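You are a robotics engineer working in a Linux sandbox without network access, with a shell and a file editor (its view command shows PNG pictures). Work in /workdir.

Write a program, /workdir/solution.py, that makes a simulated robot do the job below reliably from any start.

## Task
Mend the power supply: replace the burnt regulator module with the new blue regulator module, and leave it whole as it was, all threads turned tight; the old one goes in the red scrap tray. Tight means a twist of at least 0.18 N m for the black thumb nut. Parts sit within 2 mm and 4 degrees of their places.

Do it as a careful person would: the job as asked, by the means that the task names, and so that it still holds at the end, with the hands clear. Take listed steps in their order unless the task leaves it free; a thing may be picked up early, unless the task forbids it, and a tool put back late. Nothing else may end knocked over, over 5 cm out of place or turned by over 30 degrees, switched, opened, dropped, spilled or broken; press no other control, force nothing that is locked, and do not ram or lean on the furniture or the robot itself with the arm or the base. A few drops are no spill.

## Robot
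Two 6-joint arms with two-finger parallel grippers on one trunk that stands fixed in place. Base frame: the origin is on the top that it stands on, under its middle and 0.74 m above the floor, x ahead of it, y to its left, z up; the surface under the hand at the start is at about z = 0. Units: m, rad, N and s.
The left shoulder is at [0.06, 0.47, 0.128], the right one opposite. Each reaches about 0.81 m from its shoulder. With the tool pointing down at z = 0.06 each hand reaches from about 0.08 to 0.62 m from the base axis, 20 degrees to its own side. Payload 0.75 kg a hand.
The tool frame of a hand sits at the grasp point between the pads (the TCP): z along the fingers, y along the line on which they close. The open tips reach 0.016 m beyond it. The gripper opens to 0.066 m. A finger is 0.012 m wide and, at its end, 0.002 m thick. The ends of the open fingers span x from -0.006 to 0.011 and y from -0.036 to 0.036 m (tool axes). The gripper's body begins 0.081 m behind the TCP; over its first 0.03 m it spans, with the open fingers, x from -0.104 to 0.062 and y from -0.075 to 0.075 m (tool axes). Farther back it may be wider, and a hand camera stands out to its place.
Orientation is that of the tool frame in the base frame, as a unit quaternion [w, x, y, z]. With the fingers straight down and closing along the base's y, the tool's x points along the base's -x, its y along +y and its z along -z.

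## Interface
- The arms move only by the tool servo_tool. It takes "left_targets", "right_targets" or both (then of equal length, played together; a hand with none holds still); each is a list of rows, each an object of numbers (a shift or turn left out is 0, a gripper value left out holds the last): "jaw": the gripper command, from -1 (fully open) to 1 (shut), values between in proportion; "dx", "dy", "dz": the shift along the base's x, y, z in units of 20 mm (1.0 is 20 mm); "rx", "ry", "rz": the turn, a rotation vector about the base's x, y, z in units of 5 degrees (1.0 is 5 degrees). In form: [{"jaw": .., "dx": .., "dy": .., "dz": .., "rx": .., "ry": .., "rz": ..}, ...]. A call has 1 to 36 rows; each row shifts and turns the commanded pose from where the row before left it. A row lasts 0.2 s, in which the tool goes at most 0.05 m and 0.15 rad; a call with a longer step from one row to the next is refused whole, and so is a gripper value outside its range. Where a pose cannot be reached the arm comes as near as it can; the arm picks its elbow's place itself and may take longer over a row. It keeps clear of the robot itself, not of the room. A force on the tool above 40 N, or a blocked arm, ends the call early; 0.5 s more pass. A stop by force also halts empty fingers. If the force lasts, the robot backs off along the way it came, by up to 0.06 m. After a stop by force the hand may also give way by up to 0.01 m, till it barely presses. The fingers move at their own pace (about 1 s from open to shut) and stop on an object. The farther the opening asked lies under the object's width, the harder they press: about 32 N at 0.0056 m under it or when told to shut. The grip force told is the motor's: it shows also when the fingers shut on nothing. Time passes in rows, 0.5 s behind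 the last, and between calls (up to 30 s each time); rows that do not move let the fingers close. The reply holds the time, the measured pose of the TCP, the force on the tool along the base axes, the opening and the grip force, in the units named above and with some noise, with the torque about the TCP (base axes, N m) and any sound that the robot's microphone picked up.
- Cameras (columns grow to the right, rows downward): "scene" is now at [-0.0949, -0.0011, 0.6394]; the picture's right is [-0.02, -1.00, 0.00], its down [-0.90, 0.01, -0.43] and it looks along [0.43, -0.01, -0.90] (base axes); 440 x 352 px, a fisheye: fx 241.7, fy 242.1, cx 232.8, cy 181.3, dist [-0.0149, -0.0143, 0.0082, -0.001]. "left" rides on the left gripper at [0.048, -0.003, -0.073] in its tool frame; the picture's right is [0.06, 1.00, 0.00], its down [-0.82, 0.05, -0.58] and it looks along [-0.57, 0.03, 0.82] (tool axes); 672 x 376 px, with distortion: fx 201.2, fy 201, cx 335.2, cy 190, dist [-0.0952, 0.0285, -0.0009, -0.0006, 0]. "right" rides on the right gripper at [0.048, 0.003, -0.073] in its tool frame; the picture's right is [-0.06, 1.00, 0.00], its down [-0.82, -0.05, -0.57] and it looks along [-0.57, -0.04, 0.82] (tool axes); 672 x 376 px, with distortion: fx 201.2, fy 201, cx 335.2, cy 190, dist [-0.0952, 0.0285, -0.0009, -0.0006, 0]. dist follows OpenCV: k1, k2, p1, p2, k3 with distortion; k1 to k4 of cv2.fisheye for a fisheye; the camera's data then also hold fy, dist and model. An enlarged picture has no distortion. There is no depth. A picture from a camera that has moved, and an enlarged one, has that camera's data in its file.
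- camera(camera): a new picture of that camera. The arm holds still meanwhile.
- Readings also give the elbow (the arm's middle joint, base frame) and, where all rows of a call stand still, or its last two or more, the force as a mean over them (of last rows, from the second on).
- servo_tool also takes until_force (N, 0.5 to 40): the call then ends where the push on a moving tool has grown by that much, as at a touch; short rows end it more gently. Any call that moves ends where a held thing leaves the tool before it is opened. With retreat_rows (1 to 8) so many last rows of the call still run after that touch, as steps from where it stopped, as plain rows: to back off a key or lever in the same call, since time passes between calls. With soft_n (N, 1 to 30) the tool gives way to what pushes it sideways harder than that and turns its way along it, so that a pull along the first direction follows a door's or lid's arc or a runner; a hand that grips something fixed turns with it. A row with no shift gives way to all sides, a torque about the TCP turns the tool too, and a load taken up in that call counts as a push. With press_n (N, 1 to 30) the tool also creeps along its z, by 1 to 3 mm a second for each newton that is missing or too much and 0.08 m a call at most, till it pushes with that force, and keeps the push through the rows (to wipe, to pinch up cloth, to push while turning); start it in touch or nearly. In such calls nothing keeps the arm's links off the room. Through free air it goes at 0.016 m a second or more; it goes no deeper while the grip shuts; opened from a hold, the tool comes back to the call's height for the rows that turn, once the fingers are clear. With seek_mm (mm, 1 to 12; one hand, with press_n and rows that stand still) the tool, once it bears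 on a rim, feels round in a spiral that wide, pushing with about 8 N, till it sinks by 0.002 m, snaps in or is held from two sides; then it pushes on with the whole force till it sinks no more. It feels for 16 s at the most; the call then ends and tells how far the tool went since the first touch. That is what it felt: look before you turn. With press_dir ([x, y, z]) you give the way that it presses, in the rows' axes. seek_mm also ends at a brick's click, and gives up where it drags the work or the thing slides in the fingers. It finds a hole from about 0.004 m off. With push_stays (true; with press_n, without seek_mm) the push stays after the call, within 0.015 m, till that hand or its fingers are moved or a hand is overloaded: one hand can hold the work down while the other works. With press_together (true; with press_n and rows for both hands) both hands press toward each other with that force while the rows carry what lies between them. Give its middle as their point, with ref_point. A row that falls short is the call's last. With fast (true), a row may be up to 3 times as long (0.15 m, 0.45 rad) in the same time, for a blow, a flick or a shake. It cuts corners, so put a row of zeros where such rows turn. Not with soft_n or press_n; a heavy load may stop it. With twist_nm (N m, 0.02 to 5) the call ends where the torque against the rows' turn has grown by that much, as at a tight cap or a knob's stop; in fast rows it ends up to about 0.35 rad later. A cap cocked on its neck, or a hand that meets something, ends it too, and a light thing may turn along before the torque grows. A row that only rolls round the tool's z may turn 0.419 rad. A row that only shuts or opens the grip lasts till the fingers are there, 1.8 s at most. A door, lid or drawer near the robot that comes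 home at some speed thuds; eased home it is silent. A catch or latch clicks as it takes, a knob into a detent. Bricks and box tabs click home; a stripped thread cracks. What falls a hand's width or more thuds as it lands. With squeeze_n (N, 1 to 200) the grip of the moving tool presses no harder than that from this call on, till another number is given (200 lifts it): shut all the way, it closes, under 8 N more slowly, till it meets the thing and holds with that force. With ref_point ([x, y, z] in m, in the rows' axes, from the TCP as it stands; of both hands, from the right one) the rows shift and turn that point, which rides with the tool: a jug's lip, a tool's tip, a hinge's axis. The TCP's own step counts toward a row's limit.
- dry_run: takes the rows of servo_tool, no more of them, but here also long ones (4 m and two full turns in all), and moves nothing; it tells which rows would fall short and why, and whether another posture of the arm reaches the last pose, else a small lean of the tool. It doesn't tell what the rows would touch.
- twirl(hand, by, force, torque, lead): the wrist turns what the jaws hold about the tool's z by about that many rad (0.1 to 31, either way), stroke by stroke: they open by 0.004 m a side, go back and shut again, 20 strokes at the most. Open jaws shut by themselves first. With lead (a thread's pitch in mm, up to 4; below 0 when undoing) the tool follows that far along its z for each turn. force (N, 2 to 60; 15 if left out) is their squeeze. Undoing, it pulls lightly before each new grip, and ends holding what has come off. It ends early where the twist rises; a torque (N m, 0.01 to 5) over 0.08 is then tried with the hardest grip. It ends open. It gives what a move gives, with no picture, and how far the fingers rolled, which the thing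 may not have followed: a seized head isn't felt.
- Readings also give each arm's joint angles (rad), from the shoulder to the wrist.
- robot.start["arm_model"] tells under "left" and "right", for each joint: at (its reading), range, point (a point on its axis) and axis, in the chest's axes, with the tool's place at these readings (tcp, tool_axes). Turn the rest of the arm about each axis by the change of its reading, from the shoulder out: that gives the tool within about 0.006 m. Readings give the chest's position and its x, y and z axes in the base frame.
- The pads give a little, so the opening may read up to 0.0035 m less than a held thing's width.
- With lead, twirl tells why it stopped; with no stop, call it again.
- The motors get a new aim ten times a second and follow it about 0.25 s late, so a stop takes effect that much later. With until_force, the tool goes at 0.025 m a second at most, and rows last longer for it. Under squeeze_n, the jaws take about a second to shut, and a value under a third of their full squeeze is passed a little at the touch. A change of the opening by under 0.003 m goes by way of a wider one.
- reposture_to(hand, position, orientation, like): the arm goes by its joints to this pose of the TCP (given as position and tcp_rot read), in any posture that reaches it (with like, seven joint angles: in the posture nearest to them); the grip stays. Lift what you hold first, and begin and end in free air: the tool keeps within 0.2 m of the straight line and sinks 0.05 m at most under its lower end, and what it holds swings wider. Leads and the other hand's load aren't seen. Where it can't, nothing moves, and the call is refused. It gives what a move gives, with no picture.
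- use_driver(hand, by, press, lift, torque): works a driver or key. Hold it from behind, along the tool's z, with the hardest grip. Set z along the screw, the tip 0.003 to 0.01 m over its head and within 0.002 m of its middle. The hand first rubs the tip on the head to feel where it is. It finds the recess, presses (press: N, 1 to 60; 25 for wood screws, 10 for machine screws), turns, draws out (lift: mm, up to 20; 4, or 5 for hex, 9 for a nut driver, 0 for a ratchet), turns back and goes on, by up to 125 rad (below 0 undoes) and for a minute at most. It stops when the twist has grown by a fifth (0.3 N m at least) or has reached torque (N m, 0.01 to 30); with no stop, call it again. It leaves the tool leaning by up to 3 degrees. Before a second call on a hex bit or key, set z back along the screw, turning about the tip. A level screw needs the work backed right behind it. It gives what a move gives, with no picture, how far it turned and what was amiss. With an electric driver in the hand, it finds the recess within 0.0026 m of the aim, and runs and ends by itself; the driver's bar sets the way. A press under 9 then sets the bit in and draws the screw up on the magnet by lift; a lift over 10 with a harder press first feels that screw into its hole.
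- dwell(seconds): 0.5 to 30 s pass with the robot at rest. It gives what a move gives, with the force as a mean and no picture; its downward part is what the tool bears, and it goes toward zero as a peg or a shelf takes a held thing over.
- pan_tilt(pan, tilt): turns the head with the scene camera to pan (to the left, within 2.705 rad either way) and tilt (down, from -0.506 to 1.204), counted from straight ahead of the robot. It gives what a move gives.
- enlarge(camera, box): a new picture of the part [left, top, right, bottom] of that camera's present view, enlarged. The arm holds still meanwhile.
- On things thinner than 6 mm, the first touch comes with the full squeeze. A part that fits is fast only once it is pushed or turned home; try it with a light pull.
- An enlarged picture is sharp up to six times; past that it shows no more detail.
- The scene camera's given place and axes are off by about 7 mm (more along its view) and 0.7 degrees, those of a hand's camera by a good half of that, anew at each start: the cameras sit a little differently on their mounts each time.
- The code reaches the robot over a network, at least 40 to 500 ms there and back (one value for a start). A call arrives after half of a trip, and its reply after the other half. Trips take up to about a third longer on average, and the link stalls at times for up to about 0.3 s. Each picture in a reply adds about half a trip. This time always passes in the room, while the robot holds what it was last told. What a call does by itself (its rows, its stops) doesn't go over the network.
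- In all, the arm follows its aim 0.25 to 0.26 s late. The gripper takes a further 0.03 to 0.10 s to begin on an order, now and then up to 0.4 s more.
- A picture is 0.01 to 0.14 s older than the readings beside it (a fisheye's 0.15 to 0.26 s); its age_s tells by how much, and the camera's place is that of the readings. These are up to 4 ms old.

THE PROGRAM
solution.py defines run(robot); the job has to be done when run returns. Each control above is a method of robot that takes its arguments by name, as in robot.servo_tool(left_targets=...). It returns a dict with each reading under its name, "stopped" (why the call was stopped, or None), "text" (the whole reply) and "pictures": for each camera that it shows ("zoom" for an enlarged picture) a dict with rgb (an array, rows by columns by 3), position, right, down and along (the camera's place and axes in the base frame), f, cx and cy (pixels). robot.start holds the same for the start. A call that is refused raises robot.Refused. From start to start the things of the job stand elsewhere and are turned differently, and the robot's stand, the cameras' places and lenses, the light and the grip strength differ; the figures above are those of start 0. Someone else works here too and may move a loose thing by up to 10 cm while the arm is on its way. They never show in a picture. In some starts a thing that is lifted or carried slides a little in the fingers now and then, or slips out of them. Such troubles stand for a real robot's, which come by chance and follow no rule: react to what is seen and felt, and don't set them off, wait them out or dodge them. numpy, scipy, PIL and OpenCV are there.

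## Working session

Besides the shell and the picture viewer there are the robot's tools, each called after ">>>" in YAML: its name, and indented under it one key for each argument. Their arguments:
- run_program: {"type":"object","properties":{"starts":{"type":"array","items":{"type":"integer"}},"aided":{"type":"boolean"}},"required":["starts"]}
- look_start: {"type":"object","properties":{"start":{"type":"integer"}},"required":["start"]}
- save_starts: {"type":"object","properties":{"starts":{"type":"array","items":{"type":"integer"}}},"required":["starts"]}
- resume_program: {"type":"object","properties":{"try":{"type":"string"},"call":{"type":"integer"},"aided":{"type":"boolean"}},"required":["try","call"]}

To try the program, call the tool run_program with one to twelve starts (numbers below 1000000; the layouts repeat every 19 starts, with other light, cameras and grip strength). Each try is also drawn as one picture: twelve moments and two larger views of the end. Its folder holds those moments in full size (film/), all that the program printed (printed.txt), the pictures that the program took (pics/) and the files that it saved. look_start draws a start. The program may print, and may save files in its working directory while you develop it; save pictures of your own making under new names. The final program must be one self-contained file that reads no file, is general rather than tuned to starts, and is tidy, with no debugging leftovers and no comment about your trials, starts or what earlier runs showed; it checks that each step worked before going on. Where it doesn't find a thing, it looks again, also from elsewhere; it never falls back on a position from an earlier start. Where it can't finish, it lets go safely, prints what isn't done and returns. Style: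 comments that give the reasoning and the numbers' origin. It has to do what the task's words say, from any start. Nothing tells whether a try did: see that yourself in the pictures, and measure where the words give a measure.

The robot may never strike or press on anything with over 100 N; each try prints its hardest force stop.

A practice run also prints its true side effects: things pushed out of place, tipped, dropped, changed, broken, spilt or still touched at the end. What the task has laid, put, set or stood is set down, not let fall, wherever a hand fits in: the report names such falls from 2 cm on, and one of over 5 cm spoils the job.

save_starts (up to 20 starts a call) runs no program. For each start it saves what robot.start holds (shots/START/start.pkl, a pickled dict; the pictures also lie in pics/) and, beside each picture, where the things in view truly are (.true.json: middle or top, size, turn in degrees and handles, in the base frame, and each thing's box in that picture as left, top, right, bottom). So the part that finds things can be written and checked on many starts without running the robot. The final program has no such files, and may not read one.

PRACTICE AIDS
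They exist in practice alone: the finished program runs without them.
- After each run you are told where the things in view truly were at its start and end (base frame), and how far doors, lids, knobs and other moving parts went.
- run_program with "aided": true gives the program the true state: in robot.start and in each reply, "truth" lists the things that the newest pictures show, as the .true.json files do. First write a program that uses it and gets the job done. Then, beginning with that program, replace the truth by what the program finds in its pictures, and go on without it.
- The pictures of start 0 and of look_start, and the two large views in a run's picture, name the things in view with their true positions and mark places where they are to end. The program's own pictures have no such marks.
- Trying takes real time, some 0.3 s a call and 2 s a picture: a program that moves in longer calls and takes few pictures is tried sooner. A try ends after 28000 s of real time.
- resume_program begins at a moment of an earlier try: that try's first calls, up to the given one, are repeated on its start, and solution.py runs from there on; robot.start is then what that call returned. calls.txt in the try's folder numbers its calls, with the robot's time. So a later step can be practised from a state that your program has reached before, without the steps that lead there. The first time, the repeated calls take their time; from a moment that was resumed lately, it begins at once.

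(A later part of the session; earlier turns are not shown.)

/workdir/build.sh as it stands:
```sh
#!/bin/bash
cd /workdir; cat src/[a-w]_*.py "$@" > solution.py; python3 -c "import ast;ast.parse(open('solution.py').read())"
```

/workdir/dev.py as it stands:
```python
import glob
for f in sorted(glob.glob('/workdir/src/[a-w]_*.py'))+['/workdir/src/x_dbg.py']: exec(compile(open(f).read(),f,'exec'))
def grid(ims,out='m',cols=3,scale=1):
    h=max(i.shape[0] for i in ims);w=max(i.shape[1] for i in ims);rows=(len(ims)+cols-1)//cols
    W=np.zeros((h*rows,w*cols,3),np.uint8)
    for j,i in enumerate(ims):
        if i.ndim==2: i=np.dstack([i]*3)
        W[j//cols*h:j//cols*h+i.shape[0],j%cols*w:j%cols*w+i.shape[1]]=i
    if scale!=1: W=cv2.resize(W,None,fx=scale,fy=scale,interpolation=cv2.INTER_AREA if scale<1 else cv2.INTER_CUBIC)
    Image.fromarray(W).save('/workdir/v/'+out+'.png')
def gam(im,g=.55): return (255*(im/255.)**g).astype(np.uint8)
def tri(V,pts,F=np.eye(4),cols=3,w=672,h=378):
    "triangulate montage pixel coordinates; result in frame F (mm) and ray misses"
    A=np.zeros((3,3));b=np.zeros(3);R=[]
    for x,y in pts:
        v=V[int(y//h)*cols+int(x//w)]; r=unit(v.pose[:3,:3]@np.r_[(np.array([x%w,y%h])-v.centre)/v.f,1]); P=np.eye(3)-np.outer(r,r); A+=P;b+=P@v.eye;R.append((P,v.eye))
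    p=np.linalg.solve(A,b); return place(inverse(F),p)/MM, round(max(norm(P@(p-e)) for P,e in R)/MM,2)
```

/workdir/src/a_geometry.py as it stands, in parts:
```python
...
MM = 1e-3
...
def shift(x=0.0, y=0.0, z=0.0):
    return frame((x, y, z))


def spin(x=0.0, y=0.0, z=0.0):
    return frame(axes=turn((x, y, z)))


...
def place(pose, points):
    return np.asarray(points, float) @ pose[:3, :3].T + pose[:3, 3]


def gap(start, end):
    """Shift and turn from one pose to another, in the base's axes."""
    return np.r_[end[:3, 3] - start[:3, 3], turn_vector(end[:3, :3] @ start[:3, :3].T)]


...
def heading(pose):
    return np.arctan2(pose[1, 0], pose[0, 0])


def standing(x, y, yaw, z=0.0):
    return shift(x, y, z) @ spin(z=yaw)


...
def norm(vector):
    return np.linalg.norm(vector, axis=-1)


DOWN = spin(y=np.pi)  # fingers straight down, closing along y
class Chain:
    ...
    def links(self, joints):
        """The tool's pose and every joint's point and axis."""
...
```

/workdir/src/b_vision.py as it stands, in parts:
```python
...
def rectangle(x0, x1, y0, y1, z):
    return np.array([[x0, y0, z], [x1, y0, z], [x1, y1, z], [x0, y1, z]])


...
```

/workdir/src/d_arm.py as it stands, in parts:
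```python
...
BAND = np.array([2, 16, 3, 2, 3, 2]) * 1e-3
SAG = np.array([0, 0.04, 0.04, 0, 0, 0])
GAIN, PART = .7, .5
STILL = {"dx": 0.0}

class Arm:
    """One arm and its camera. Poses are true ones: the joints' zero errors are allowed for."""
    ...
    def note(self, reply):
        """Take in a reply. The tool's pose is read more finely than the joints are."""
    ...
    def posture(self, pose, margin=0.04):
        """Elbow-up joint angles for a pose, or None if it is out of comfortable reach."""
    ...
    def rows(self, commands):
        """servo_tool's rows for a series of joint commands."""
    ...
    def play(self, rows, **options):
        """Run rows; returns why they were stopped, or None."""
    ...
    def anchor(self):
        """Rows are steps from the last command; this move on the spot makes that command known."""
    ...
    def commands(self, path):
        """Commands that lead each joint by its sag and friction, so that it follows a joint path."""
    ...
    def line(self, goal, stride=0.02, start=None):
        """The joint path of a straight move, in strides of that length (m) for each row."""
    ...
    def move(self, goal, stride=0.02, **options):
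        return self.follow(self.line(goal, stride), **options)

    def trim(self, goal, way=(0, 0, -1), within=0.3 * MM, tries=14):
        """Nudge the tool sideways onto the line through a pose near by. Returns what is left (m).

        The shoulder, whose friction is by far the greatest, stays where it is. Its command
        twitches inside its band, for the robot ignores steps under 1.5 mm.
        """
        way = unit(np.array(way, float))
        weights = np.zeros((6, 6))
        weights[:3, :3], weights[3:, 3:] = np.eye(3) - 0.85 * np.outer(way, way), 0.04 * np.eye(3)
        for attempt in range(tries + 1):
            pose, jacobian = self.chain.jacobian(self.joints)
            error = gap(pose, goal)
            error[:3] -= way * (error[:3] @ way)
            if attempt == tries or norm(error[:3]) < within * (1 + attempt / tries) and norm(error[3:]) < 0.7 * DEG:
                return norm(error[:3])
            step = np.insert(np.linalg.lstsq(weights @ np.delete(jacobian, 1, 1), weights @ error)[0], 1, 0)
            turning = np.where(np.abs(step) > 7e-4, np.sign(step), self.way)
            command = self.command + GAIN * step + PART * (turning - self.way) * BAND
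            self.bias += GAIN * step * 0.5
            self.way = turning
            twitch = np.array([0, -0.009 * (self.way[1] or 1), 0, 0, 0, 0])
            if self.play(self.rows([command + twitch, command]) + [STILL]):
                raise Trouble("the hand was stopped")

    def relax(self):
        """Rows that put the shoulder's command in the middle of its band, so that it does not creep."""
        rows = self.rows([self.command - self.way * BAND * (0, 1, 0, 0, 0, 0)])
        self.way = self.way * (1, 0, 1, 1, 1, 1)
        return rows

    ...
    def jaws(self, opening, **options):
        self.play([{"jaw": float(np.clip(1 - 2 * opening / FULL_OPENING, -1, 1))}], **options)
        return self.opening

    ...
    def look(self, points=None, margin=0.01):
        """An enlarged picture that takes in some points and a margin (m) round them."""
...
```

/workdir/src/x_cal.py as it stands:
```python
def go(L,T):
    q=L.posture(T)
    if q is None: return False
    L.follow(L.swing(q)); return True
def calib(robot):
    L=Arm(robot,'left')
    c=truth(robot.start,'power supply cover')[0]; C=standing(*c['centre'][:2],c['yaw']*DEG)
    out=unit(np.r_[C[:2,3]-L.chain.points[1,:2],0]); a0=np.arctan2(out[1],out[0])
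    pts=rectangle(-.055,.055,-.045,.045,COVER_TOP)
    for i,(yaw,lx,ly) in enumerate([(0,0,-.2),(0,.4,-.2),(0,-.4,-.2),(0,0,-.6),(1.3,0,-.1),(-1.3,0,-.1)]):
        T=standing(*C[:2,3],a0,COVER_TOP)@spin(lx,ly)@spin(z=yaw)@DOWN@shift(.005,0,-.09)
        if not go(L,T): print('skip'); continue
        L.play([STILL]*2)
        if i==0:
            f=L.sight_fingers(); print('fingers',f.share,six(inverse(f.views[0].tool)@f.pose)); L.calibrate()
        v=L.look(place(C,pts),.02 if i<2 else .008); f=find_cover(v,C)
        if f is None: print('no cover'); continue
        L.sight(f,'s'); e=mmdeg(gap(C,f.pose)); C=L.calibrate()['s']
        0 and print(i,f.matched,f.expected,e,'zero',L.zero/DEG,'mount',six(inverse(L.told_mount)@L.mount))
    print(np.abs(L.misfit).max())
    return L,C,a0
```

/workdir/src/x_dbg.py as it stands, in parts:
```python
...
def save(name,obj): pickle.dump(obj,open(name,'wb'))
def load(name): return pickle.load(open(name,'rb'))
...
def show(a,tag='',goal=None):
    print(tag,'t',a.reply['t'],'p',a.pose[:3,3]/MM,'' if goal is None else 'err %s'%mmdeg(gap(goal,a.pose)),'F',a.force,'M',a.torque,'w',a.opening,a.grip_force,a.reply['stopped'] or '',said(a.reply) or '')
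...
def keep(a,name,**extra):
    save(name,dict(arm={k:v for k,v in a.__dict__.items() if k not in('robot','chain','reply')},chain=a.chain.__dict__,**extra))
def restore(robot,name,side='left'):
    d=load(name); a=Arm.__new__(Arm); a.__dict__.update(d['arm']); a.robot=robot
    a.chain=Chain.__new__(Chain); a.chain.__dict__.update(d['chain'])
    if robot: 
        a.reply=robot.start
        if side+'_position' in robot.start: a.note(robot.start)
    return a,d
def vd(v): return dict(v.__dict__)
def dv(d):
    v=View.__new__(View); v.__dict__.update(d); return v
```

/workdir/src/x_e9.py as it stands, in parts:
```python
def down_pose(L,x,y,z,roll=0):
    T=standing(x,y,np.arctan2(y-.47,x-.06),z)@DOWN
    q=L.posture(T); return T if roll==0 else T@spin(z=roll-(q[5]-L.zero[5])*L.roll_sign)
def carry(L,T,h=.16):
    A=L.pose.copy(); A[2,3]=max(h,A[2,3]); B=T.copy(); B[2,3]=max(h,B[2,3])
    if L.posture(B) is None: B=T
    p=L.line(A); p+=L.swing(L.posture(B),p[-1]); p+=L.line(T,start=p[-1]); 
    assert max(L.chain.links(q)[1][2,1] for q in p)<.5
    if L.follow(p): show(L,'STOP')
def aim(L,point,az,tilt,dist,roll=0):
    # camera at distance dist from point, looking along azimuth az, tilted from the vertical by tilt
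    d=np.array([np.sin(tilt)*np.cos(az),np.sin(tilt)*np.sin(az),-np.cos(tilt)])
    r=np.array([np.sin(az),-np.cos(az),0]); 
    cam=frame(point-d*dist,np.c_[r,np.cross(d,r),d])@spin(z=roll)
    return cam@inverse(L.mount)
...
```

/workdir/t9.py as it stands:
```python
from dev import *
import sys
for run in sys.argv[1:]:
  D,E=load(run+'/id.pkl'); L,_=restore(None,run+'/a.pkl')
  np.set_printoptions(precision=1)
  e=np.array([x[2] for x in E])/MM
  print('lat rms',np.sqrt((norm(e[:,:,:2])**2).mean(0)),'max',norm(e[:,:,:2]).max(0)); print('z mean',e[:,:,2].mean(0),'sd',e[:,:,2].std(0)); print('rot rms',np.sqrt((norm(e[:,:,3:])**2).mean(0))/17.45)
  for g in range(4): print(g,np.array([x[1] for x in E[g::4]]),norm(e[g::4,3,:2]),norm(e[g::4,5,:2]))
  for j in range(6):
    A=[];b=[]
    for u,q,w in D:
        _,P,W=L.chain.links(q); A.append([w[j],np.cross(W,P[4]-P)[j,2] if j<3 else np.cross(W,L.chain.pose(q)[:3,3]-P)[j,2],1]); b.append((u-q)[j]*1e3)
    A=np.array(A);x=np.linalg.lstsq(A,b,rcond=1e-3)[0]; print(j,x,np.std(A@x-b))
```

>>> run_program:
  starts: [8,3]
  aided: true

```text
start 8: the program ran to its end; ended at 706 s after 307 calls; force stops 0; side effects: none; picture: runs/018_start8/film.png
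truly, at the start (base frame, m): power supply chassis middle [0.324, 0.06, 0.042], turned -80.0 degrees; power supply cover middle [0.324, 0.06, 0.053], turned -80.0 degrees; blue regulator module middle [0.199, 0.243, 0.01], turned -176.0 degrees; black thumb nut middle [0.314, 0.117, 0.079], turned -80.0 degrees; black thumb nut middle [0.333, 0.003, 0.079], turned -80.0 degrees; red scrap tray top [0.4, 0.259, 0.004], turned 128.0 degrees; holding bar middle [0.34, -0.423, 0.018], turned -90.0 degrees; pink bar rest middle [0.34, -0.423, 0.007], turned -90.0 degrees; red scrap tray middle [0.4, 0.259, 0.014], turned -52.0 degrees; pink module holder middle [0.285, 0.265, 0.011], turned -90.0 degrees; computer leaflet middle [0.614, -0.298, 0.133], turned -90.0 degrees; power supply leaflet middle [0.638, 0.165, 0.133], turned -99.0 degrees; green blade fuse middle [0.452, -0.172, 0.024], turned -90.0 degrees; program card middle [0.394, -0.127, 0.044], turned -90.0 degrees; sound card middle [0.362, -0.127, 0.044], turned -90.0 degrees; processor card middle [0.33, -0.127, 0.044], turned -90.0 degrees
truly, at the end (base frame, m): power supply chassis middle [0.324, 0.06, 0.042], turned -80.0 degrees; power supply cover middle [0.324, 0.06, 0.053], turned -80.0 degrees; blue regulator module middle [0.199, 0.243, 0.01], turned -176.0 degrees; black thumb nut middle [0.314, 0.117, 0.079], turned -80.0 degrees; black thumb nut middle [0.333, 0.003, 0.079], turned -80.0 degrees; red scrap tray top [0.4, 0.259, 0.004], turned 128.0 degrees; spacer sleeve middle [0.452, -0.078, 0.046], turned 90.0 degrees; program card middle [0.394, -0.127, 0.044], turned -90.0 degrees; spacer sleeve middle [0.452, -0.124, 0.046], turned 90.0 degrees; sound card middle [0.362, -0.127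, 0.044], turned -90.0 degrees; processor card middle [0.33, -0.127, 0.044], turned -90.0 degrees; holding bar middle [0.34, -0.423, 0.018], turned -90.0 degrees; serial card middle [0.298, -0.127, 0.044], turned -90.0 degrees; pink bar rest middle [0.34, -0.423, 0.007], turned -90.0 degrees; pink peg holder middle [0.452, -0.128, 0.013], turned -90.0 degrees; red scrap tray middle [0.4, 0.259, 0.014], turned -52.0 degrees
[ 0.45  0.04  1.46 -0.    1.66  0.45]
[ 0.45  0.04  1.46 -0.    1.66  0.45] 0.8 []

start 3: the program ran to its end; ended at 668 s after 288 calls; force stops 0; side effects: none; picture: runs/018_start3/film.png
truly, at the start (base frame, m): power supply chassis middle [0.254, 0.08, 0.042], turned -64.0 degrees; power supply cover middle [0.254, 0.08, 0.053], turned -64.0 degrees; blue regulator module middle [0.407, 0.017, 0.01], turned -5.0 degrees; black thumb nut middle [0.229, 0.132, 0.079], turned -64.0 degrees; black thumb nut middle [0.279, 0.027, 0.079], turned -64.0 degrees; red scrap tray top [0.427, 0.232, 0.004], turned 79.0 degrees; serial card middle [0.298, -0.127, 0.044], turned -90.0 degrees; video card middle [0.266, -0.127, 0.044], turned -90.0 degrees; processor card middle [0.33, -0.127, 0.044], turned -90.0 degrees; memory card middle [0.234, -0.127, 0.044], turned -90.0 degrees; sound card middle [0.362, -0.127, 0.044], turned -90.0 degrees; program card middle [0.394, -0.127, 0.044], turned -90.0 degrees; pink card holder middle [0.315, -0.127, 0.018], turned -90.0 degrees; spacer sleeve middle [0.452, -0.078, 0.046], turned 90.0 degrees; spacer sleeve middle [0.452, -0.124, 0.046], turned 90.0 degrees; green blade fuse middle [0.452, -0.172, 0.024], turned -90.0 degrees
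truly, at the end (base frame, m): power supply chassis middle [0.254, 0.08, 0.042], turned -64.0 degrees; power supply cover middle [0.254, 0.08, 0.053], turned -64.0 degrees; blue regulator module middle [0.407, 0.017, 0.01], turned -5.0 degrees; black thumb nut middle [0.229, 0.132, 0.079], turned -64.0 degrees; black thumb nut middle [0.279, 0.027, 0.079], turned -64.0 degrees; red scrap tray top [0.427, 0.232, 0.004], turned 79.0 degrees; spacer sleeve middle [0.452, -0.078, 0.046], turned 90.0 degrees; program card middle [0.394, -0.127, 0.044], turned -90.0 degrees; spacer sleeve middle [0.452, -0.124, 0.046], turned 90.0 degrees; sound card middle [0.362, -0.127, 0.044], turned -90.0 degrees; processor card middle [0.33, -0.127, 0.044], turned -90.0 degrees; holding bar middle [0.34, -0.423, 0.018], turned -90.0 degrees; red scrap tray middle [0.427, 0.232, 0.014], turned -101.0 degrees; serial card middle [0.298, -0.127, 0.044], turned -90.0 degrees; power supply leaflet middle [0.6, 0.206, 0.133], turned -92.0 degrees; pink bar rest middle [0.34, -0.423, 0.007], turned -90.0 degrees
[ 0.64 -0.1   1.35  0.    1.9   0.64]
[ 0.64 -0.1   1.35  0.    1.9   0.64] 0.8 []
```

```bash
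cd /workdir && python3 t9.py runs/018_start8 runs/018_start3
```

```text
lat rms [1.6 1.7 1.  0.3 1.  0.9 1.1 2.1] max [3.  2.8 1.9 0.5 2.  1.8 2.  3.2]
z mean [ 0.6  0.7 -0.  -1.4 -0.1  0.4 -0.7 -1.6] sd [1.9 1.2 1.2 2.3 1.2 1.4 1.5 1.8]
rot rms [0.6 0.4 0.3 0.3 0.3 0.3 0.3 0.4]
0 [ 3.2  3.2  5.3  3.2 11.7  1.1] [0.3 0.1 0.2 0.1 0.5 0.2] [0.6 0.4 0.5 0.7 0.1 0.5]
1 [14.9  6.4  3.1 10.6 10.6  3.1] [0.3 0.2 0.2 0.3 0.4 0.3] [1.4 1.1 1.3 1.1 0.2 0.7]
2 [ 3.2  1.  12.6  2.1  2.1  4.2] [0.3 0.3 0.4 0.2 0.2 0.1] [0.5 0.2 1.  0.8 1.  0.3]
3 [0.  0.  3.1 4.2 5.2 4.2] [0.3 0.2 0.2 0.1 0.3 0.1] [0.8 0.5 1.8 0.9 1.2 0.4]
0 [ 2.1  0.  -0.1] 2.1938924210621087
1 [15.4 72.9  4.8] 3.117806759601733
2 [   7.4 -221.4  -66.7] 4.188960247041586
3 [ 2.4 25.7  1.6] 3.7218750099873645
4 [ 3.6 14.2 -0.8] 4.218793557825053
5 [ 2.8  0.  -1.4] 4.385137667039463
lat rms [2.4 2.2 1.3 0.3 1.1 1.1 1.6 2.8] max [6.1 4.5 2.2 0.5 2.1 2.  2.3 4.2]
z mean [ 0.6  1.4  0.6 -1.7 -0.1  0.2 -1.3 -2.7] sd [2.7 2.1 1.2 2.4 1.4 1.2 1.6 1.6]
rot rms [0.6 0.5 0.3 0.3 0.4 0.3 0.3 0.5]
0 [ 1.   3.   1.  10.2  3.   2.1] [0.2 0.3 0.1 0.2 0.1 0.3] [0.7 0.5 0.1 0.3 0.7 1.3]
1 [ 2.1  4.   1.   1.   4.1 11.3] [0.3 0.3 0.2 0.2 0.4 0.1] [1.  2.  0.5 0.7 1.8 1.2]
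2 [0.  3.  2.  5.  6.1 3. ] [0.  0.3 0.3 0.2 0.3 0.2] [0.9 1.4 1.1 1.4 0.7 0.7]
3 [ 5.3  6.2  4.   0.   4.  12.2] [0.2 0.4 0.3 0.3 0.2 0.5] [0.8 1.2 0.9 1.1 1.4 1.5]
0 [ 2.5  0.  -1.5] 2.846543382493603
1 [14.9 56.2  3.2] 3.5753234153793283
2 [   8.7 -105.7  -38.7] 5.403771224226078
3 [ 0.9 41.2 -1.1] 3.4047291421760493
4 [ 3.7 42.6  1.6] 4.694402449743852
5 [ 3.1 -0.  -1.1] 5.237075491104643
```

```bash
cd /workdir && cat > t10.py <<'E'
from dev import *
D,E=load('runs/018_start3/id.pkl')
np.set_printoptions(precision=0)
U=np.array([(u-q)*1e3 for u,q,w in D]).reshape(24,4,6); W=np.array([w for u,q,w in D]).reshape(24,4,6)
for k in range(24): print(k,D[4*k][1][:5]*100,*[' '.join('%3.0f%s'%(U[k,i,j],'+0-'[int(1-W[k,i,j])]) for i in range(4))+' |' for j in range(6)])
E
python3 t10.py
```

```text
0 [ 79. -11. 178.  -0. 146.]   5+   0+  -6-  -4- | -24-  -4+  -4+ -26- |   3+   4+   3+ -18- |  -00   10   30   3+ |  -4-  -4-  -3-   6+ |  -5-  -2-   2+  -5- |
1 [ 83.  61.  77.   0. 177.]   2+   1+   0+  -1+ | -12+ -43- -41- -13+ |  -4-   3+  -1+  -3- |  -0+  -2-  -1-   5+ |  -5+  -7-  -3-  -3+ |   2+   3+   3+  -3- |
2 [ 88.   3. 174. -13.  78.]   4+   5+   5+   1- | -33-  -1+  -3+ -32- |   5+  -5+   1+ -15- |  -6-  -7- -12-  -8+ | -12-  -0-  -8-  -3+ |   5+   9+  17+   6- |
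3 [123. -21. 189.  -0. 144.]   8+   4+  -2-  -1- | -36-   0+  -2+ -28- |   4+  -5+   0+ -13- |  -4+   1+   6+   0- |  13+  11-  -1-   6+ |   8+   0-  -2-   5+ |
4 [ 99. -11. 180.  -0. 146.]  -8-  -3-   1+   2+ |   1+  -1+  -2+ -29- | -18-   0+   2+ -21- |   2-  -0+  -2-  -3- |   3+  -4-  -5-  10+ | -10-  -5-   2+   6+ |
5 [115.   1. 177. -16.  79.]  -1+  -2-   0-  -2- |   8+  -1+  -1+ -32- | -29-  -7+  -1+ -23- |  -1-  -1-  -5-   3+ |  -6-   2-  -2-   7+ |  -1+   2+   9+  -9- |
6 [121.  19. 142.   1. 153.]   6+   7+   1+   1+ |  -2+   3+   0+ -32- | -21- -12+  -6+ -24- |  -2+  -7-  -2-   4+ |   7+   6-   2-   9+ |  12+  11+   4+  -2+ |
7 [112.   6. 158.   0. 150.]  -2-  -3-  -4-  -1- | -27-  -3+  -6+ -33- |  -0+   2+   9+ -19- |   0+   3-   2+  -3+ |   1+  -4- -10-   4+ |   8+  -8+  -9-   2- |
8 [ 66.  -5. 183.   5.  76.]  -4-  -3-  -2-   3+ | -32-   0+   2+ -34- |   6+   2+  -2+ -14- |   2+   7+  -3+  -8- | -10-  -8-  -4-   1+ | -10- -16-  -4-  11+ |
9 [119.  30. 127.  -0. 157.]   3+  -1+  -3-   1+ |  -4+  -3+  -1+ -38- | -21-   0+  -6+ -15- |   1-   2+  -0+  -2- |  10+  -1-   2-   2+ |   8+  -6+  -5-  -1+ |
10 [108.  44. 104.  -0. 166.]  -6-  -6-   0-  -2- |  -6+ -40- -38- -41- | -19-  13+   2+ -12- |   2+   3+  -3+  -2+ |   7+ -11-  -4-   1+ |  -9- -10-   4-  -2- |
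11 [100.  -1. 179. -53. 101.]   3-   5+  -1+   1+ | -32-   4+  -1+ -25- |   1+  -9+   0+ -23- | -14-  -6-  -5-  -2+ |  -1-   7-  -3-  11+ |  12+   0+   5+  -3- |
12 [127.  -5. 173.  -0. 146.]   7+   0+  -6-  -4- | -24-  -5+ -31- -31- | -29-   1+   5+ -11- |  -2+  -1+   0+   0+ |  17+   0-  -6-   0+ |   0-  -1-  -2-  -3- |
13 [123. -12. 180.   0. 146.]  -4-  -2-   2+  -2- | -33-   4+  -3+ -28- |   1+  -2+   3+ -16- |  -1+  -2+  -5+  -1+ |   1+   2-  -3-   2+ |   1+   3+   2+  -5- |
14 [120.  12. 164. -55. 107.]  -7-  -4-  -4-  -2+ |  -9+ -10+  -6+ -37- | -14-   7+  -0+ -15- |  -2-  -6-  -3-  -8+ |  -4-  -6-  -2-   4+ |  -4+   7+   2+   2- |
15 [ 97.  15. 148.  -0. 152.]  -3-  -1+  -2+   0+ |  -7+  -4+  -0+ -28- | -13-   0+  -2+ -25- |  -4+  -2+   0+  -4- |   3+  -1-  -0-  12+ |  -1-  -7-  -6-  -4- |
16 [111. -22. 189.  -0. 146.]   1+  -0+  -1+  -4- | -26-  -1+  -1+ -27- |  -1+   1+   1+ -16- |   0-  -0+  -6-  -3+ |   8+   1-  -0-   8+ |  -2+  -3+  -4+   0- |
17 [109.  23. 149. -47. 104.] -10-  -6-  -5-  -7- | -14+ -11+  -4+ -39- |   2-  11+   5+ -15- |  -9-  -5-  -9-  -6+ | -17- -10-  -7-  -0+ |   8+  -1+   4+  -4- |
18 [125.  33. 122.  -1. 159.]  -2+  -3+  -4+  -3+ |  -5+  -6+  -7+ -42- | -16-   4+   3+ -14- |   0+  -3+  -3+  -6- |   7+  -5-  -2-   5+ |   0+  -3+  -5-  -5+ |
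19 [ 65.  16. 146.  -0. 152.]  -3-  -2+  -3+  -2+ | -35-  -3+  -6+ -33- |  -4+   2+   4+ -22- |  -3-   3+  -1+  -3+ |   3-  -3-  -6-   7+ |  -4-  -4+  -7+  -2+ |
20 [140.  14. 160. -51. 103.]  -6+  -6-  -5-  -1+ | -40- -11+  -5+ -42- |   7+   9+   3+ -10- |   1-   1-   5-  -8+ | -11-  -7-  -5-   1+ |  -8+  -6+  -9+   4- |
21 [ 73.   8. 156.  -0. 150.]  -4-  -3-  -2-  -4- | -34-  -6+  -6+ -28- | -13-   2+   3+ -18- |  -2+   1+   2+   1+ |  -1+  -2-  -0-   4+ |  -4- -10-  -9-  -1+ |
22 [111.  -7. 173.   0. 147.]   4+  -0+  -7-  -7- | -29-   0+  -2+ -29- |  -1+  -2+   2+ -16- |  -3+  -2-   4+  -1+ |   3+  -1-  -3-   6+ |   8+   0+  -7-  -4- |
23 [ 88.  26. 144.  -5.  86.] -10-  -8-  -6-  -6- |  -7+  -3+  -2+ -39- |  -9-  -2+  -8+ -16- |   2-   1+  -1-   4+ | -19-  -5-  -2-  -2+ |  -9-  -2-  -2+  -9- |
```

```bash
cd /workdir && sed -i 's/^BAND = .*/BAND = np.array([2, 15, 6, 2, 3, 2]) * 1e-3/' src/d_arm.py && cat > src/x_e10.py <<'E'
def run(robot):
    L=Arm(robot,'left'); E=[]; rng=np.random.default_rng(1)
    L.anchor()
    R=Arm(robot,'right'); R.anchor(); go(R,standing(.35,-.45,0,.25)@DOWN); L.note(R.reply)
    def step(T,kind):
        path=L.line(T,.002 if kind!=4 else .02); c=L.commands(path); u=c[-1]; tw=np.array([0,-.012,0,0,0,0]); rl=np.array([0,0,0,0,0,.04])
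        if kind==1: c+=[u+tw,u]
        if kind==2: c+=[u+tw,u,u+tw,u,u+tw,u]
        if kind==3: c=[x+rl*(-1)**i for i,x in enumerate(c)]+[u+rl,u-rl,u]
        if kind==5: c=[y for x in c for y in(x+tw,x)]
        L.play(L.rows(c)+[STILL]); L.bias+=.5*(path[-1]-L.joints)
    for k in range(42):
        while 1:
            T=standing(rng.uniform(.2,.42),rng.uniform(.02,.2),rng.uniform(-1.6,0),.13)@spin(y=-.6*(k//6%3==2))@DOWN
            q=L.posture(shift(z=.05)@T)
            if q is not None and L.posture(T) is not None and L.chain.links(q)[1][2,1]<.49: break
        e=[]
        go(L,shift(z=.05)@T)
        for z in(.03,.022,.016,.012,.008,.004,0):
            step(shift(z=z)@T,k%6); e.append(gap(shift(z=z)@T,L.pose))
        L.move(shift(z=.03)@T,.006)
        E.append(np.array(e))
    save('id.pkl',E)
E
./build.sh src/x_dbg.py src/x_cal.py src/x_e10.py
cat > t9.py <<'E'
from dev import *
import sys
E=np.array(load(sys.argv[1]+'/id.pkl'))/MM
for g in range(6):
    e=E[g::6]; print(g,'lat',np.sqrt((norm(e[:,:,:2])**2).mean(0)),'%.2f'%np.sqrt((norm(e[:,3:,:2])**2).mean()),'z',np.sqrt((e[:,:,2]**2).mean(0)),'rot %.2f'%(np.sqrt((norm(e[:,3:,3:])**2).mean())/17.45))
E
```

```text
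(no output)
```

>>> run_program:
  starts: [3]
  aided: true

```text
start 3: the program ran to its end; ended at 826 s after 381 calls; force stops 0; side effects: none; picture: runs/019_start3/film.png
truly, at the start (base frame, m): power supply chassis middle [0.254, 0.08, 0.042], turned -64.0 degrees; power supply cover middle [0.254, 0.08, 0.053], turned -64.0 degrees; blue regulator module middle [0.407, 0.017, 0.01], turned -5.0 degrees; black thumb nut middle [0.229, 0.132, 0.079], turned -64.0 degrees; black thumb nut middle [0.279, 0.027, 0.079], turned -64.0 degrees; red scrap tray top [0.427, 0.232, 0.004], turned 79.0 degrees; serial card middle [0.298, -0.127, 0.044], turned -90.0 degrees; video card middle [0.266, -0.127, 0.044], turned -90.0 degrees; processor card middle [0.33, -0.127, 0.044], turned -90.0 degrees; memory card middle [0.234, -0.127, 0.044], turned -90.0 degrees; sound card middle [0.362, -0.127, 0.044], turned -90.0 degrees; program card middle [0.394, -0.127, 0.044], turned -90.0 degrees; pink card holder middle [0.315, -0.127, 0.018], turned -90.0 degrees; spacer sleeve middle [0.452, -0.078, 0.046], turned 90.0 degrees; spacer sleeve middle [0.452, -0.124, 0.046], turned 90.0 degrees; green blade fuse middle [0.452, -0.172, 0.024], turned -90.0 degrees
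truly, at the end (base frame, m): power supply chassis middle [0.254, 0.08, 0.042], turned -64.0 degrees; power supply cover middle [0.254, 0.08, 0.053], turned -64.0 degrees; blue regulator module middle [0.407, 0.017, 0.01], turned -5.0 degrees; black thumb nut middle [0.229, 0.132, 0.079], turned -64.0 degrees; black thumb nut middle [0.279, 0.027, 0.079], turned -64.0 degrees; red scrap tray top [0.427, 0.232, 0.004], turned 79.0 degrees; red scrap tray middle [0.427, 0.232, 0.014], turned -101.0 degrees; power supply leaflet middle [0.6, 0.206, 0.133], turned -92.0 degrees; pink module holder middle [0.285, 0.265, 0.011], turned -90.0 degrees; holding bar middle [0.34, -0.423, 0.018], turned -90.0 degrees; pink bar rest middle [0.34, -0.423, 0.007], turned -90.0 degrees; spacer sleeve middle [0.452, -0.078, 0.046], turned 90.0 degrees; program card middle [0.394, -0.127, 0.044], turned -90.0 degrees; spacer sleeve middle [0.452, -0.124, 0.046], turned 90.0 degrees; sound card middle [0.362, -0.127, 0.044], turned -90.0 degrees; processor card middle [0.33, -0.127, 0.044], turned -90.0 degrees
```

```bash
cd /workdir && python3 t9.py runs/019_start3
```

```text
0 lat [1.01 1.28 0.73 0.91 0.64 0.95 1.11] 0.92 z [1.65 1.09 0.87 0.48 0.39 1.12 0.71] rot 0.30
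1 lat [1.45 1.19 1.65 0.81 0.57 0.99 1.08] 0.88 z [1.78 0.75 1.24 0.81 0.75 1.42 1.07] rot 0.30
2 lat [1.7  1.35 0.91 1.24 1.02 1.39 0.97] 1.17 z [1.36 1.1  1.02 1.05 1.1  1.08 1.34] rot 0.30
3 lat [2.05 1.01 0.86 0.39 0.66 1.13 1.05] 0.86 z [1.38 1.91 0.55 0.74 0.78 1.04 1.38] rot 0.27
4 lat [2.13 1.32 1.14 0.91 1.07 0.85 1.02] 0.97 z [1.86 1.29 1.1  1.49 0.61 1.06 0.63] rot 0.29
5 lat [1.58 1.21 0.92 0.98 1.1  0.63 0.77] 0.89 z [1.93 1.49 0.48 1.39 0.71 1.01 1.04] rot 0.22
```

```bash
cd /workdir && cat > t10.py <<'E'
from dev import *
D=load('runs/017_start8/id.pkl'); L,_=restore(None,'runs/017_start8/a.pkl')
np.set_printoptions(precision=1)
for tag in[(1,0),(1,1)]:
    S=[d for d in D if d[0]==tag]; P=np.array([d[4] for d in S])-L.chain.points[1]
    r=norm(P); az=np.arctan2(P[:,1],P[:,0])*.5
    print('radial',(r-r[0])/MM); print('tang',(az-az[0])/MM); print('z',P[:,2]/MM)
E
python3 t10.py
```

```text
radial [ 0.  -0.   0.1  0.1  0.3 -0.5  0.  -0.7 -0.  -0.  -0.2 -1.1 -0.8 -0.3 -0.4 -0.2 -0.8 -0.4 -0.4 -0.2 -0.4 -0.7  0.4  0.2 -0.6 -1.1 -0.4 -0.9  0.4 -0.   0.2  0.1 -0.4
 -0.6 -0.5]
tang [ 0.   0.  -0.1 -0.5 -0.7 -0.9 -0.9 -0.7 -0.9 -1.  -0.9 -0.7 -0.3 -0.3 -0.4 -0.4 -0.5 -0.3 -0.3 -0.4 -0.2 -0.1 -0.  -0.2 -0.3 -0.3 -0.2 -0.3 -0.2 -0.2 -0.2 -0.2 -0.1
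 -0.1 -0.6]
z [29.7 29.5 29.3 26.3 24.9 20.4 20.2 15.9 15.6 13.3 13.  14.7 14.8 14.8 14.9 13.6 14.  15.  15.4 19.2 20.  23.3 27.1 29.  29.8 30.7 36.  37.6 42.5 42.8 42.8 42.5 41.6
 40.4 36.5]
radial [ 0.   0.2  0.5 -0.2 -0.2  0.2  0.6 -0.4 -0.  -0.  -0.6 -0.4  0.5  0.2 -0.4 -0.2 -0.7 -0.4 -0.4 -0.2 -0.2  0.  -0.1 -0.7  0.  -0.1 -0.3 -1.   0.   0.1  0.5  0.3 -0.
 -0.3  0.2]
tang [ 0.  -0.2  0.  -0.2  0.1 -0.2  0.2  0.3 -0.1  0.1  0.2  0.1  0.2  0.1  0.1 -0.  -0.1 -0.1  0.3  0.4  0.4  0.2 -0.1  0.4  0.6  0.4  0.4  0.3  0.2  0.   0.1  0.4  0.4
  0.4 -0.3]
z [34.5 30.7 30.3 26.1 24.9 20.8 20.3 16.6 13.6 12.9 12.6 12.6 12.5 12.2 12.4 12.7 13.1 13.8 14.4 17.6 21.2 24.1 24.5 28.6 31.4 31.8 34.5 36.4 41.2 41.9 42.  42.  42.
 40.8 37. ]
```

```bash
cd /workdir
python3 - <<'E'
s=open('src/d_arm.py').read()
s=s.replace("GAIN, PART = .7, .5\n","").replace("GAIN * step + PART * (turning","0.6 * step + 0.5 * (turning").replace("GAIN * step * 0.5","0.3 * step")
s=s.replace("SAG = np.array([0, 0.04, 0.04, 0, 0, 0])","SAG = np.array([0, 0.045, 0.03, 0, 0, 0])")
open('src/d_arm.py','w').write(s)
s=open('src/x_e9.py').read()
open('src/x_cal.py','a').write(s[:s.index('def run')]+'''
def descend(L,T,hs=(.025,.012),within=.4*MM):
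    for h in hs: L.move(shift(z=h)@T,.006)
    L.trim(shift(z=h)@T,within=within)
def views(L,P,yaw,pts,dirs,dist=.17,zmin=.06,margin=.005):
    V=[]
    for az,tilt in dirs:
        for roll in(0,np.pi,1.57,-1.57):
            T=aim(L,P,yaw+az,tilt,dist,roll)@spin(y=-.25)
            q=L.posture(T)
            if q is not None and L.chain.links(q)[1][2,1]<.495 and T[2,2]<-.6 and T[2,3]>zmin: break
        else: print('skip',az,tilt); continue
        go(L,down_pose(L,*P[:2],.17)); go(L,T); L.play([STILL]*2)
        V.append(vd(L.look(pts,margin)))
    go(L,down_pose(L,*P[:2],.17))
    return V
''')
E
cat > src/x_e11.py <<'E'
def run(robot):
    L,d=restore(robot,'/workdir/runs/015_start8/s5.pkl'); L.bias=np.zeros(6); L.anchor(); C=load('/workdir/data/C15.pkl')
    T=C@shift(.027,.0047,.062)@DOWN
    if abs(L.posture(T)[5])>1.6: T=T@spin(z=np.pi)
    T=T@shift(-.0035)
    L.jaws(.032); carry(L,shift(z=.05)@T,.12); descend(L,T,(.035,.024)); L.move(T,.004); show(L,'at',T)
    L.play(L.relax()); L.jaws(0,squeeze_n=200); show(L,'shut',T)
    V=[vd(L.look(place(C,rectangle(-.08,.08,-.055,.055,.02))))]
    for k in range(1,9):
        L.move(shift(z=.004*k)@T,.002,free=False); show(L,'pull',T)
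        if k%2==0: V.append(vd(L.look(place(C,rectangle(-.08,.08,-.055,.055,.02)))))
    L.move(shift(z=.07)@T,.005)
    G=down_pose(L,.4,.259,.06); carry(L,shift(z=.03)@G); L.move(shift(z=-.01)@G,.003); show(L,'tray',G); V.append(vd(L.look(place(G,rectangle(-.06,.06,-.06,.06,.05))))); L.jaws(.066); L.move(shift(z=.08)@G)
    V.append(vd(L.look(place(G,rectangle(-.06,.06,-.06,.06,.05)))))
    S=views(L,place(C,[.027,.005,.025]),heading(C),place(C,np.r_[rectangle(0,.06,-.01,.02,.01),rectangle(0,.06,-.01,.02,.035)]),[(0,0),(1.57,.15),(1.57,.6),(-1.57,.6),(.8,.6),(2.3,.6)],.18,.11)
    M=standing(.199,.243,0)
    B=views(L,place(M,[0,0,.01]),0,place(M,rectangle(-.03,.03,-.03,.03,.01)),[(0,0)]+[(a,.75) for a in np.arange(8)*np.pi/4],.13,.04)
    keep(L,'s6.pkl',C=C,V=V,S=S,B=B)
E
./build.sh src/x_dbg.py src/x_cal.py src/x_e11.py; tail -1 runs/015_start8/calls.txt
```

```text
202 431.4 s servo_tool
```

>>> resume_program:
  try: "015_start8"
  call: 202
  aided: true

```text
start 8: the program ran to its end; ended at 610 s after 78 calls; force stops 0; side effects: none; picture: runs/020_start8/film.png
truly, at the start (base frame, m): power supply chassis middle [0.324, 0.06, 0.042], turned -80.0 degrees; power supply cover middle [0.324, 0.06, 0.053], turned -80.0 degrees; blue regulator module middle [0.199, 0.243, 0.01], turned -176.0 degrees; black thumb nut middle [0.314, 0.117, 0.079], turned -80.0 degrees; black thumb nut middle [0.333, 0.003, 0.079], turned -80.0 degrees; red scrap tray top [0.4, 0.259, 0.004], turned 128.0 degrees; holding bar middle [0.34, -0.423, 0.018], turned -90.0 degrees; pink bar rest middle [0.34, -0.423, 0.007], turned -90.0 degrees; red scrap tray middle [0.4, 0.259, 0.014], turned -52.0 degrees; pink module holder middle [0.285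, 0.265, 0.011], turned -90.0 degrees; computer leaflet middle [0.614, -0.298, 0.133], turned -90.0 degrees; power supply leaflet middle [0.638, 0.165, 0.133], turned -99.0 degrees; green blade fuse middle [0.452, -0.172, 0.024], turned -90.0 degrees; program card middle [0.394, -0.127, 0.044], turned -90.0 degrees; sound card middle [0.362, -0.127, 0.044], turned -90.0 degrees; processor card middle [0.33, -0.127, 0.044], turned -90.0 degrees
truly, at the end (base frame, m): power supply chassis middle [0.321, 0.063, 0.042], turned -81.0 degrees; power supply cover middle [0.049, 0.162, 0.044], turned 0.0 degrees; blue regulator module middle [0.199, 0.243, 0.01], turned -176.0 degrees; black thumb nut middle [0.159, 0.072, 0.007], turned 82.0 degrees; black thumb nut middle [0.16, 0.019, 0.007], turned 2.0 degrees; burnt regulator module middle [0.399, 0.262, 0.014], turned -44.0 degrees; red scrap tray top [0.4, 0.259, 0.004], turned 127.0 degrees; pink module holder middle [0.285, 0.265, 0.011], turned -90.0 degrees; holding bar middle [0.34, -0.423, 0.018], turned -90.0 degrees; pink bar rest middle [0.34, -0.423, 0.007], turned -90.0 degrees; red scrap tray middle [0.4, 0.259, 0.014], turned -53.0 degrees; computer leaflet middle [0.614, -0.298, 0.133], turned -90.0 degrees; green blade fuse middle [0.452, -0.172, 0.024], turned -90.0 degrees; program card middle [0.394, -0.127, 0.044], turned -90.0 degrees; sound card middle [0.362, -0.127, 0.044], turned -90.0 degrees; processor card middle [0.33, -0.127, 0.044], turned -90.0 degrees
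at t 442.2 p [332.73  36.96  61.67] err [ 0.8  -0.19 -0.33 -0.32 -0.02 -0.02] F [ 1.4 -2.   2.2] M [ 0.11  0.1  -0.05] w 0.0321 0.0  
shut t 444.4 p [332.55  37.95  60.32] err [ 0.61  0.81 -1.68  0.   -0.17  0.23] F [ 1.3 -2.7  0.8] M [ 0.01  0.04 -0.02] w 0.0191 33.0  
pull t 446.3 p [331.79  38.76  62.66] err [-0.15  1.61  0.66  0.4   0.09  0.25] F [ -1.8   2.9 -11.5] M [-0.29 -0.15  0.  ] w 0.0194 32.8  
pull t 448.0 p [330.72  39.15  63.69] err [-1.22  2.01  1.69  0.64  0.18  0.26] F [ -2.3   2.1 -12.1] M [-0.3  -0.16  0.01] w 0.0194 33.2  
pull t 450.5 p [330.63  39.56  66.5 ] err [-1.31  2.42  4.5   0.79  0.52 -0.04] F [ -0.8   1.6 -11. ] M [-0.13 -0.16 -0.01] w 0.0194 32.9  
pull t 452.6 p [331.95  38.75  72.37] err [ 0.01  1.61 10.37  0.63  0.51 -0.26] F [-0.3  0.2 -3.7] M [-0.13 -0.07  0.04] w 0.0194 33.2  ['heard: pop']
pull t 454.9 p [332.09  38.73  76.77] err [ 0.15  1.59 14.77  0.56  0.24  0.33] F [ 0.4  0.1 -4.1] M [-0.16 -0.07  0.  ] w 0.0194 32.8  
pull t 456.8 p [331.72  38.52  80.96] err [-0.22  1.37 18.96  0.49  0.16  0.19] F [ 0.4 -0.2 -4.3] M [-0.12  0.    0.03] w 0.0194 32.9  
pull t 459.0 p [331.96  38.    86.97] err [ 0.03  0.86 24.97  0.57  0.24  0.14] F [-0.2 -0.7 -3.9] M [-0.08 -0.1   0.01] w 0.0191 33.4  
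pull t 460.8 p [331.68  38.2   89.56] err [-0.26  1.06 27.56  0.64  0.48  0.16] F [ 0.3  0.  -2.9] M [-0.13 -0.15  0.01] w 0.0191 32.8  
tray t 471.5 p [400.05 259.98  50.17] err [ 0.05  0.98 -9.83  0.11 -0.03  0.26] F [-0.2 -0.5  2.1] M [0.1  0.11 0.  ] w 0.0191 33.5  
skip 1.57 0.6
skip -1.57 0.6
skip 0.8 0.6
skip 2.3 0.6
```

```bash
cd /workdir && cat > t8.py <<'E'
from dev import *
d=load('runs/020_start8/s6.pkl'); V,S,B=([dv(v) for v in d[k]] for k in'VSB')
grid([gam(v.rgb,.7) for v in V+S],'m',3)
grid([gam(v.rgb,.7) for v in B],'n',3)
E
python3 t8.py
```

```text
(no output)
```

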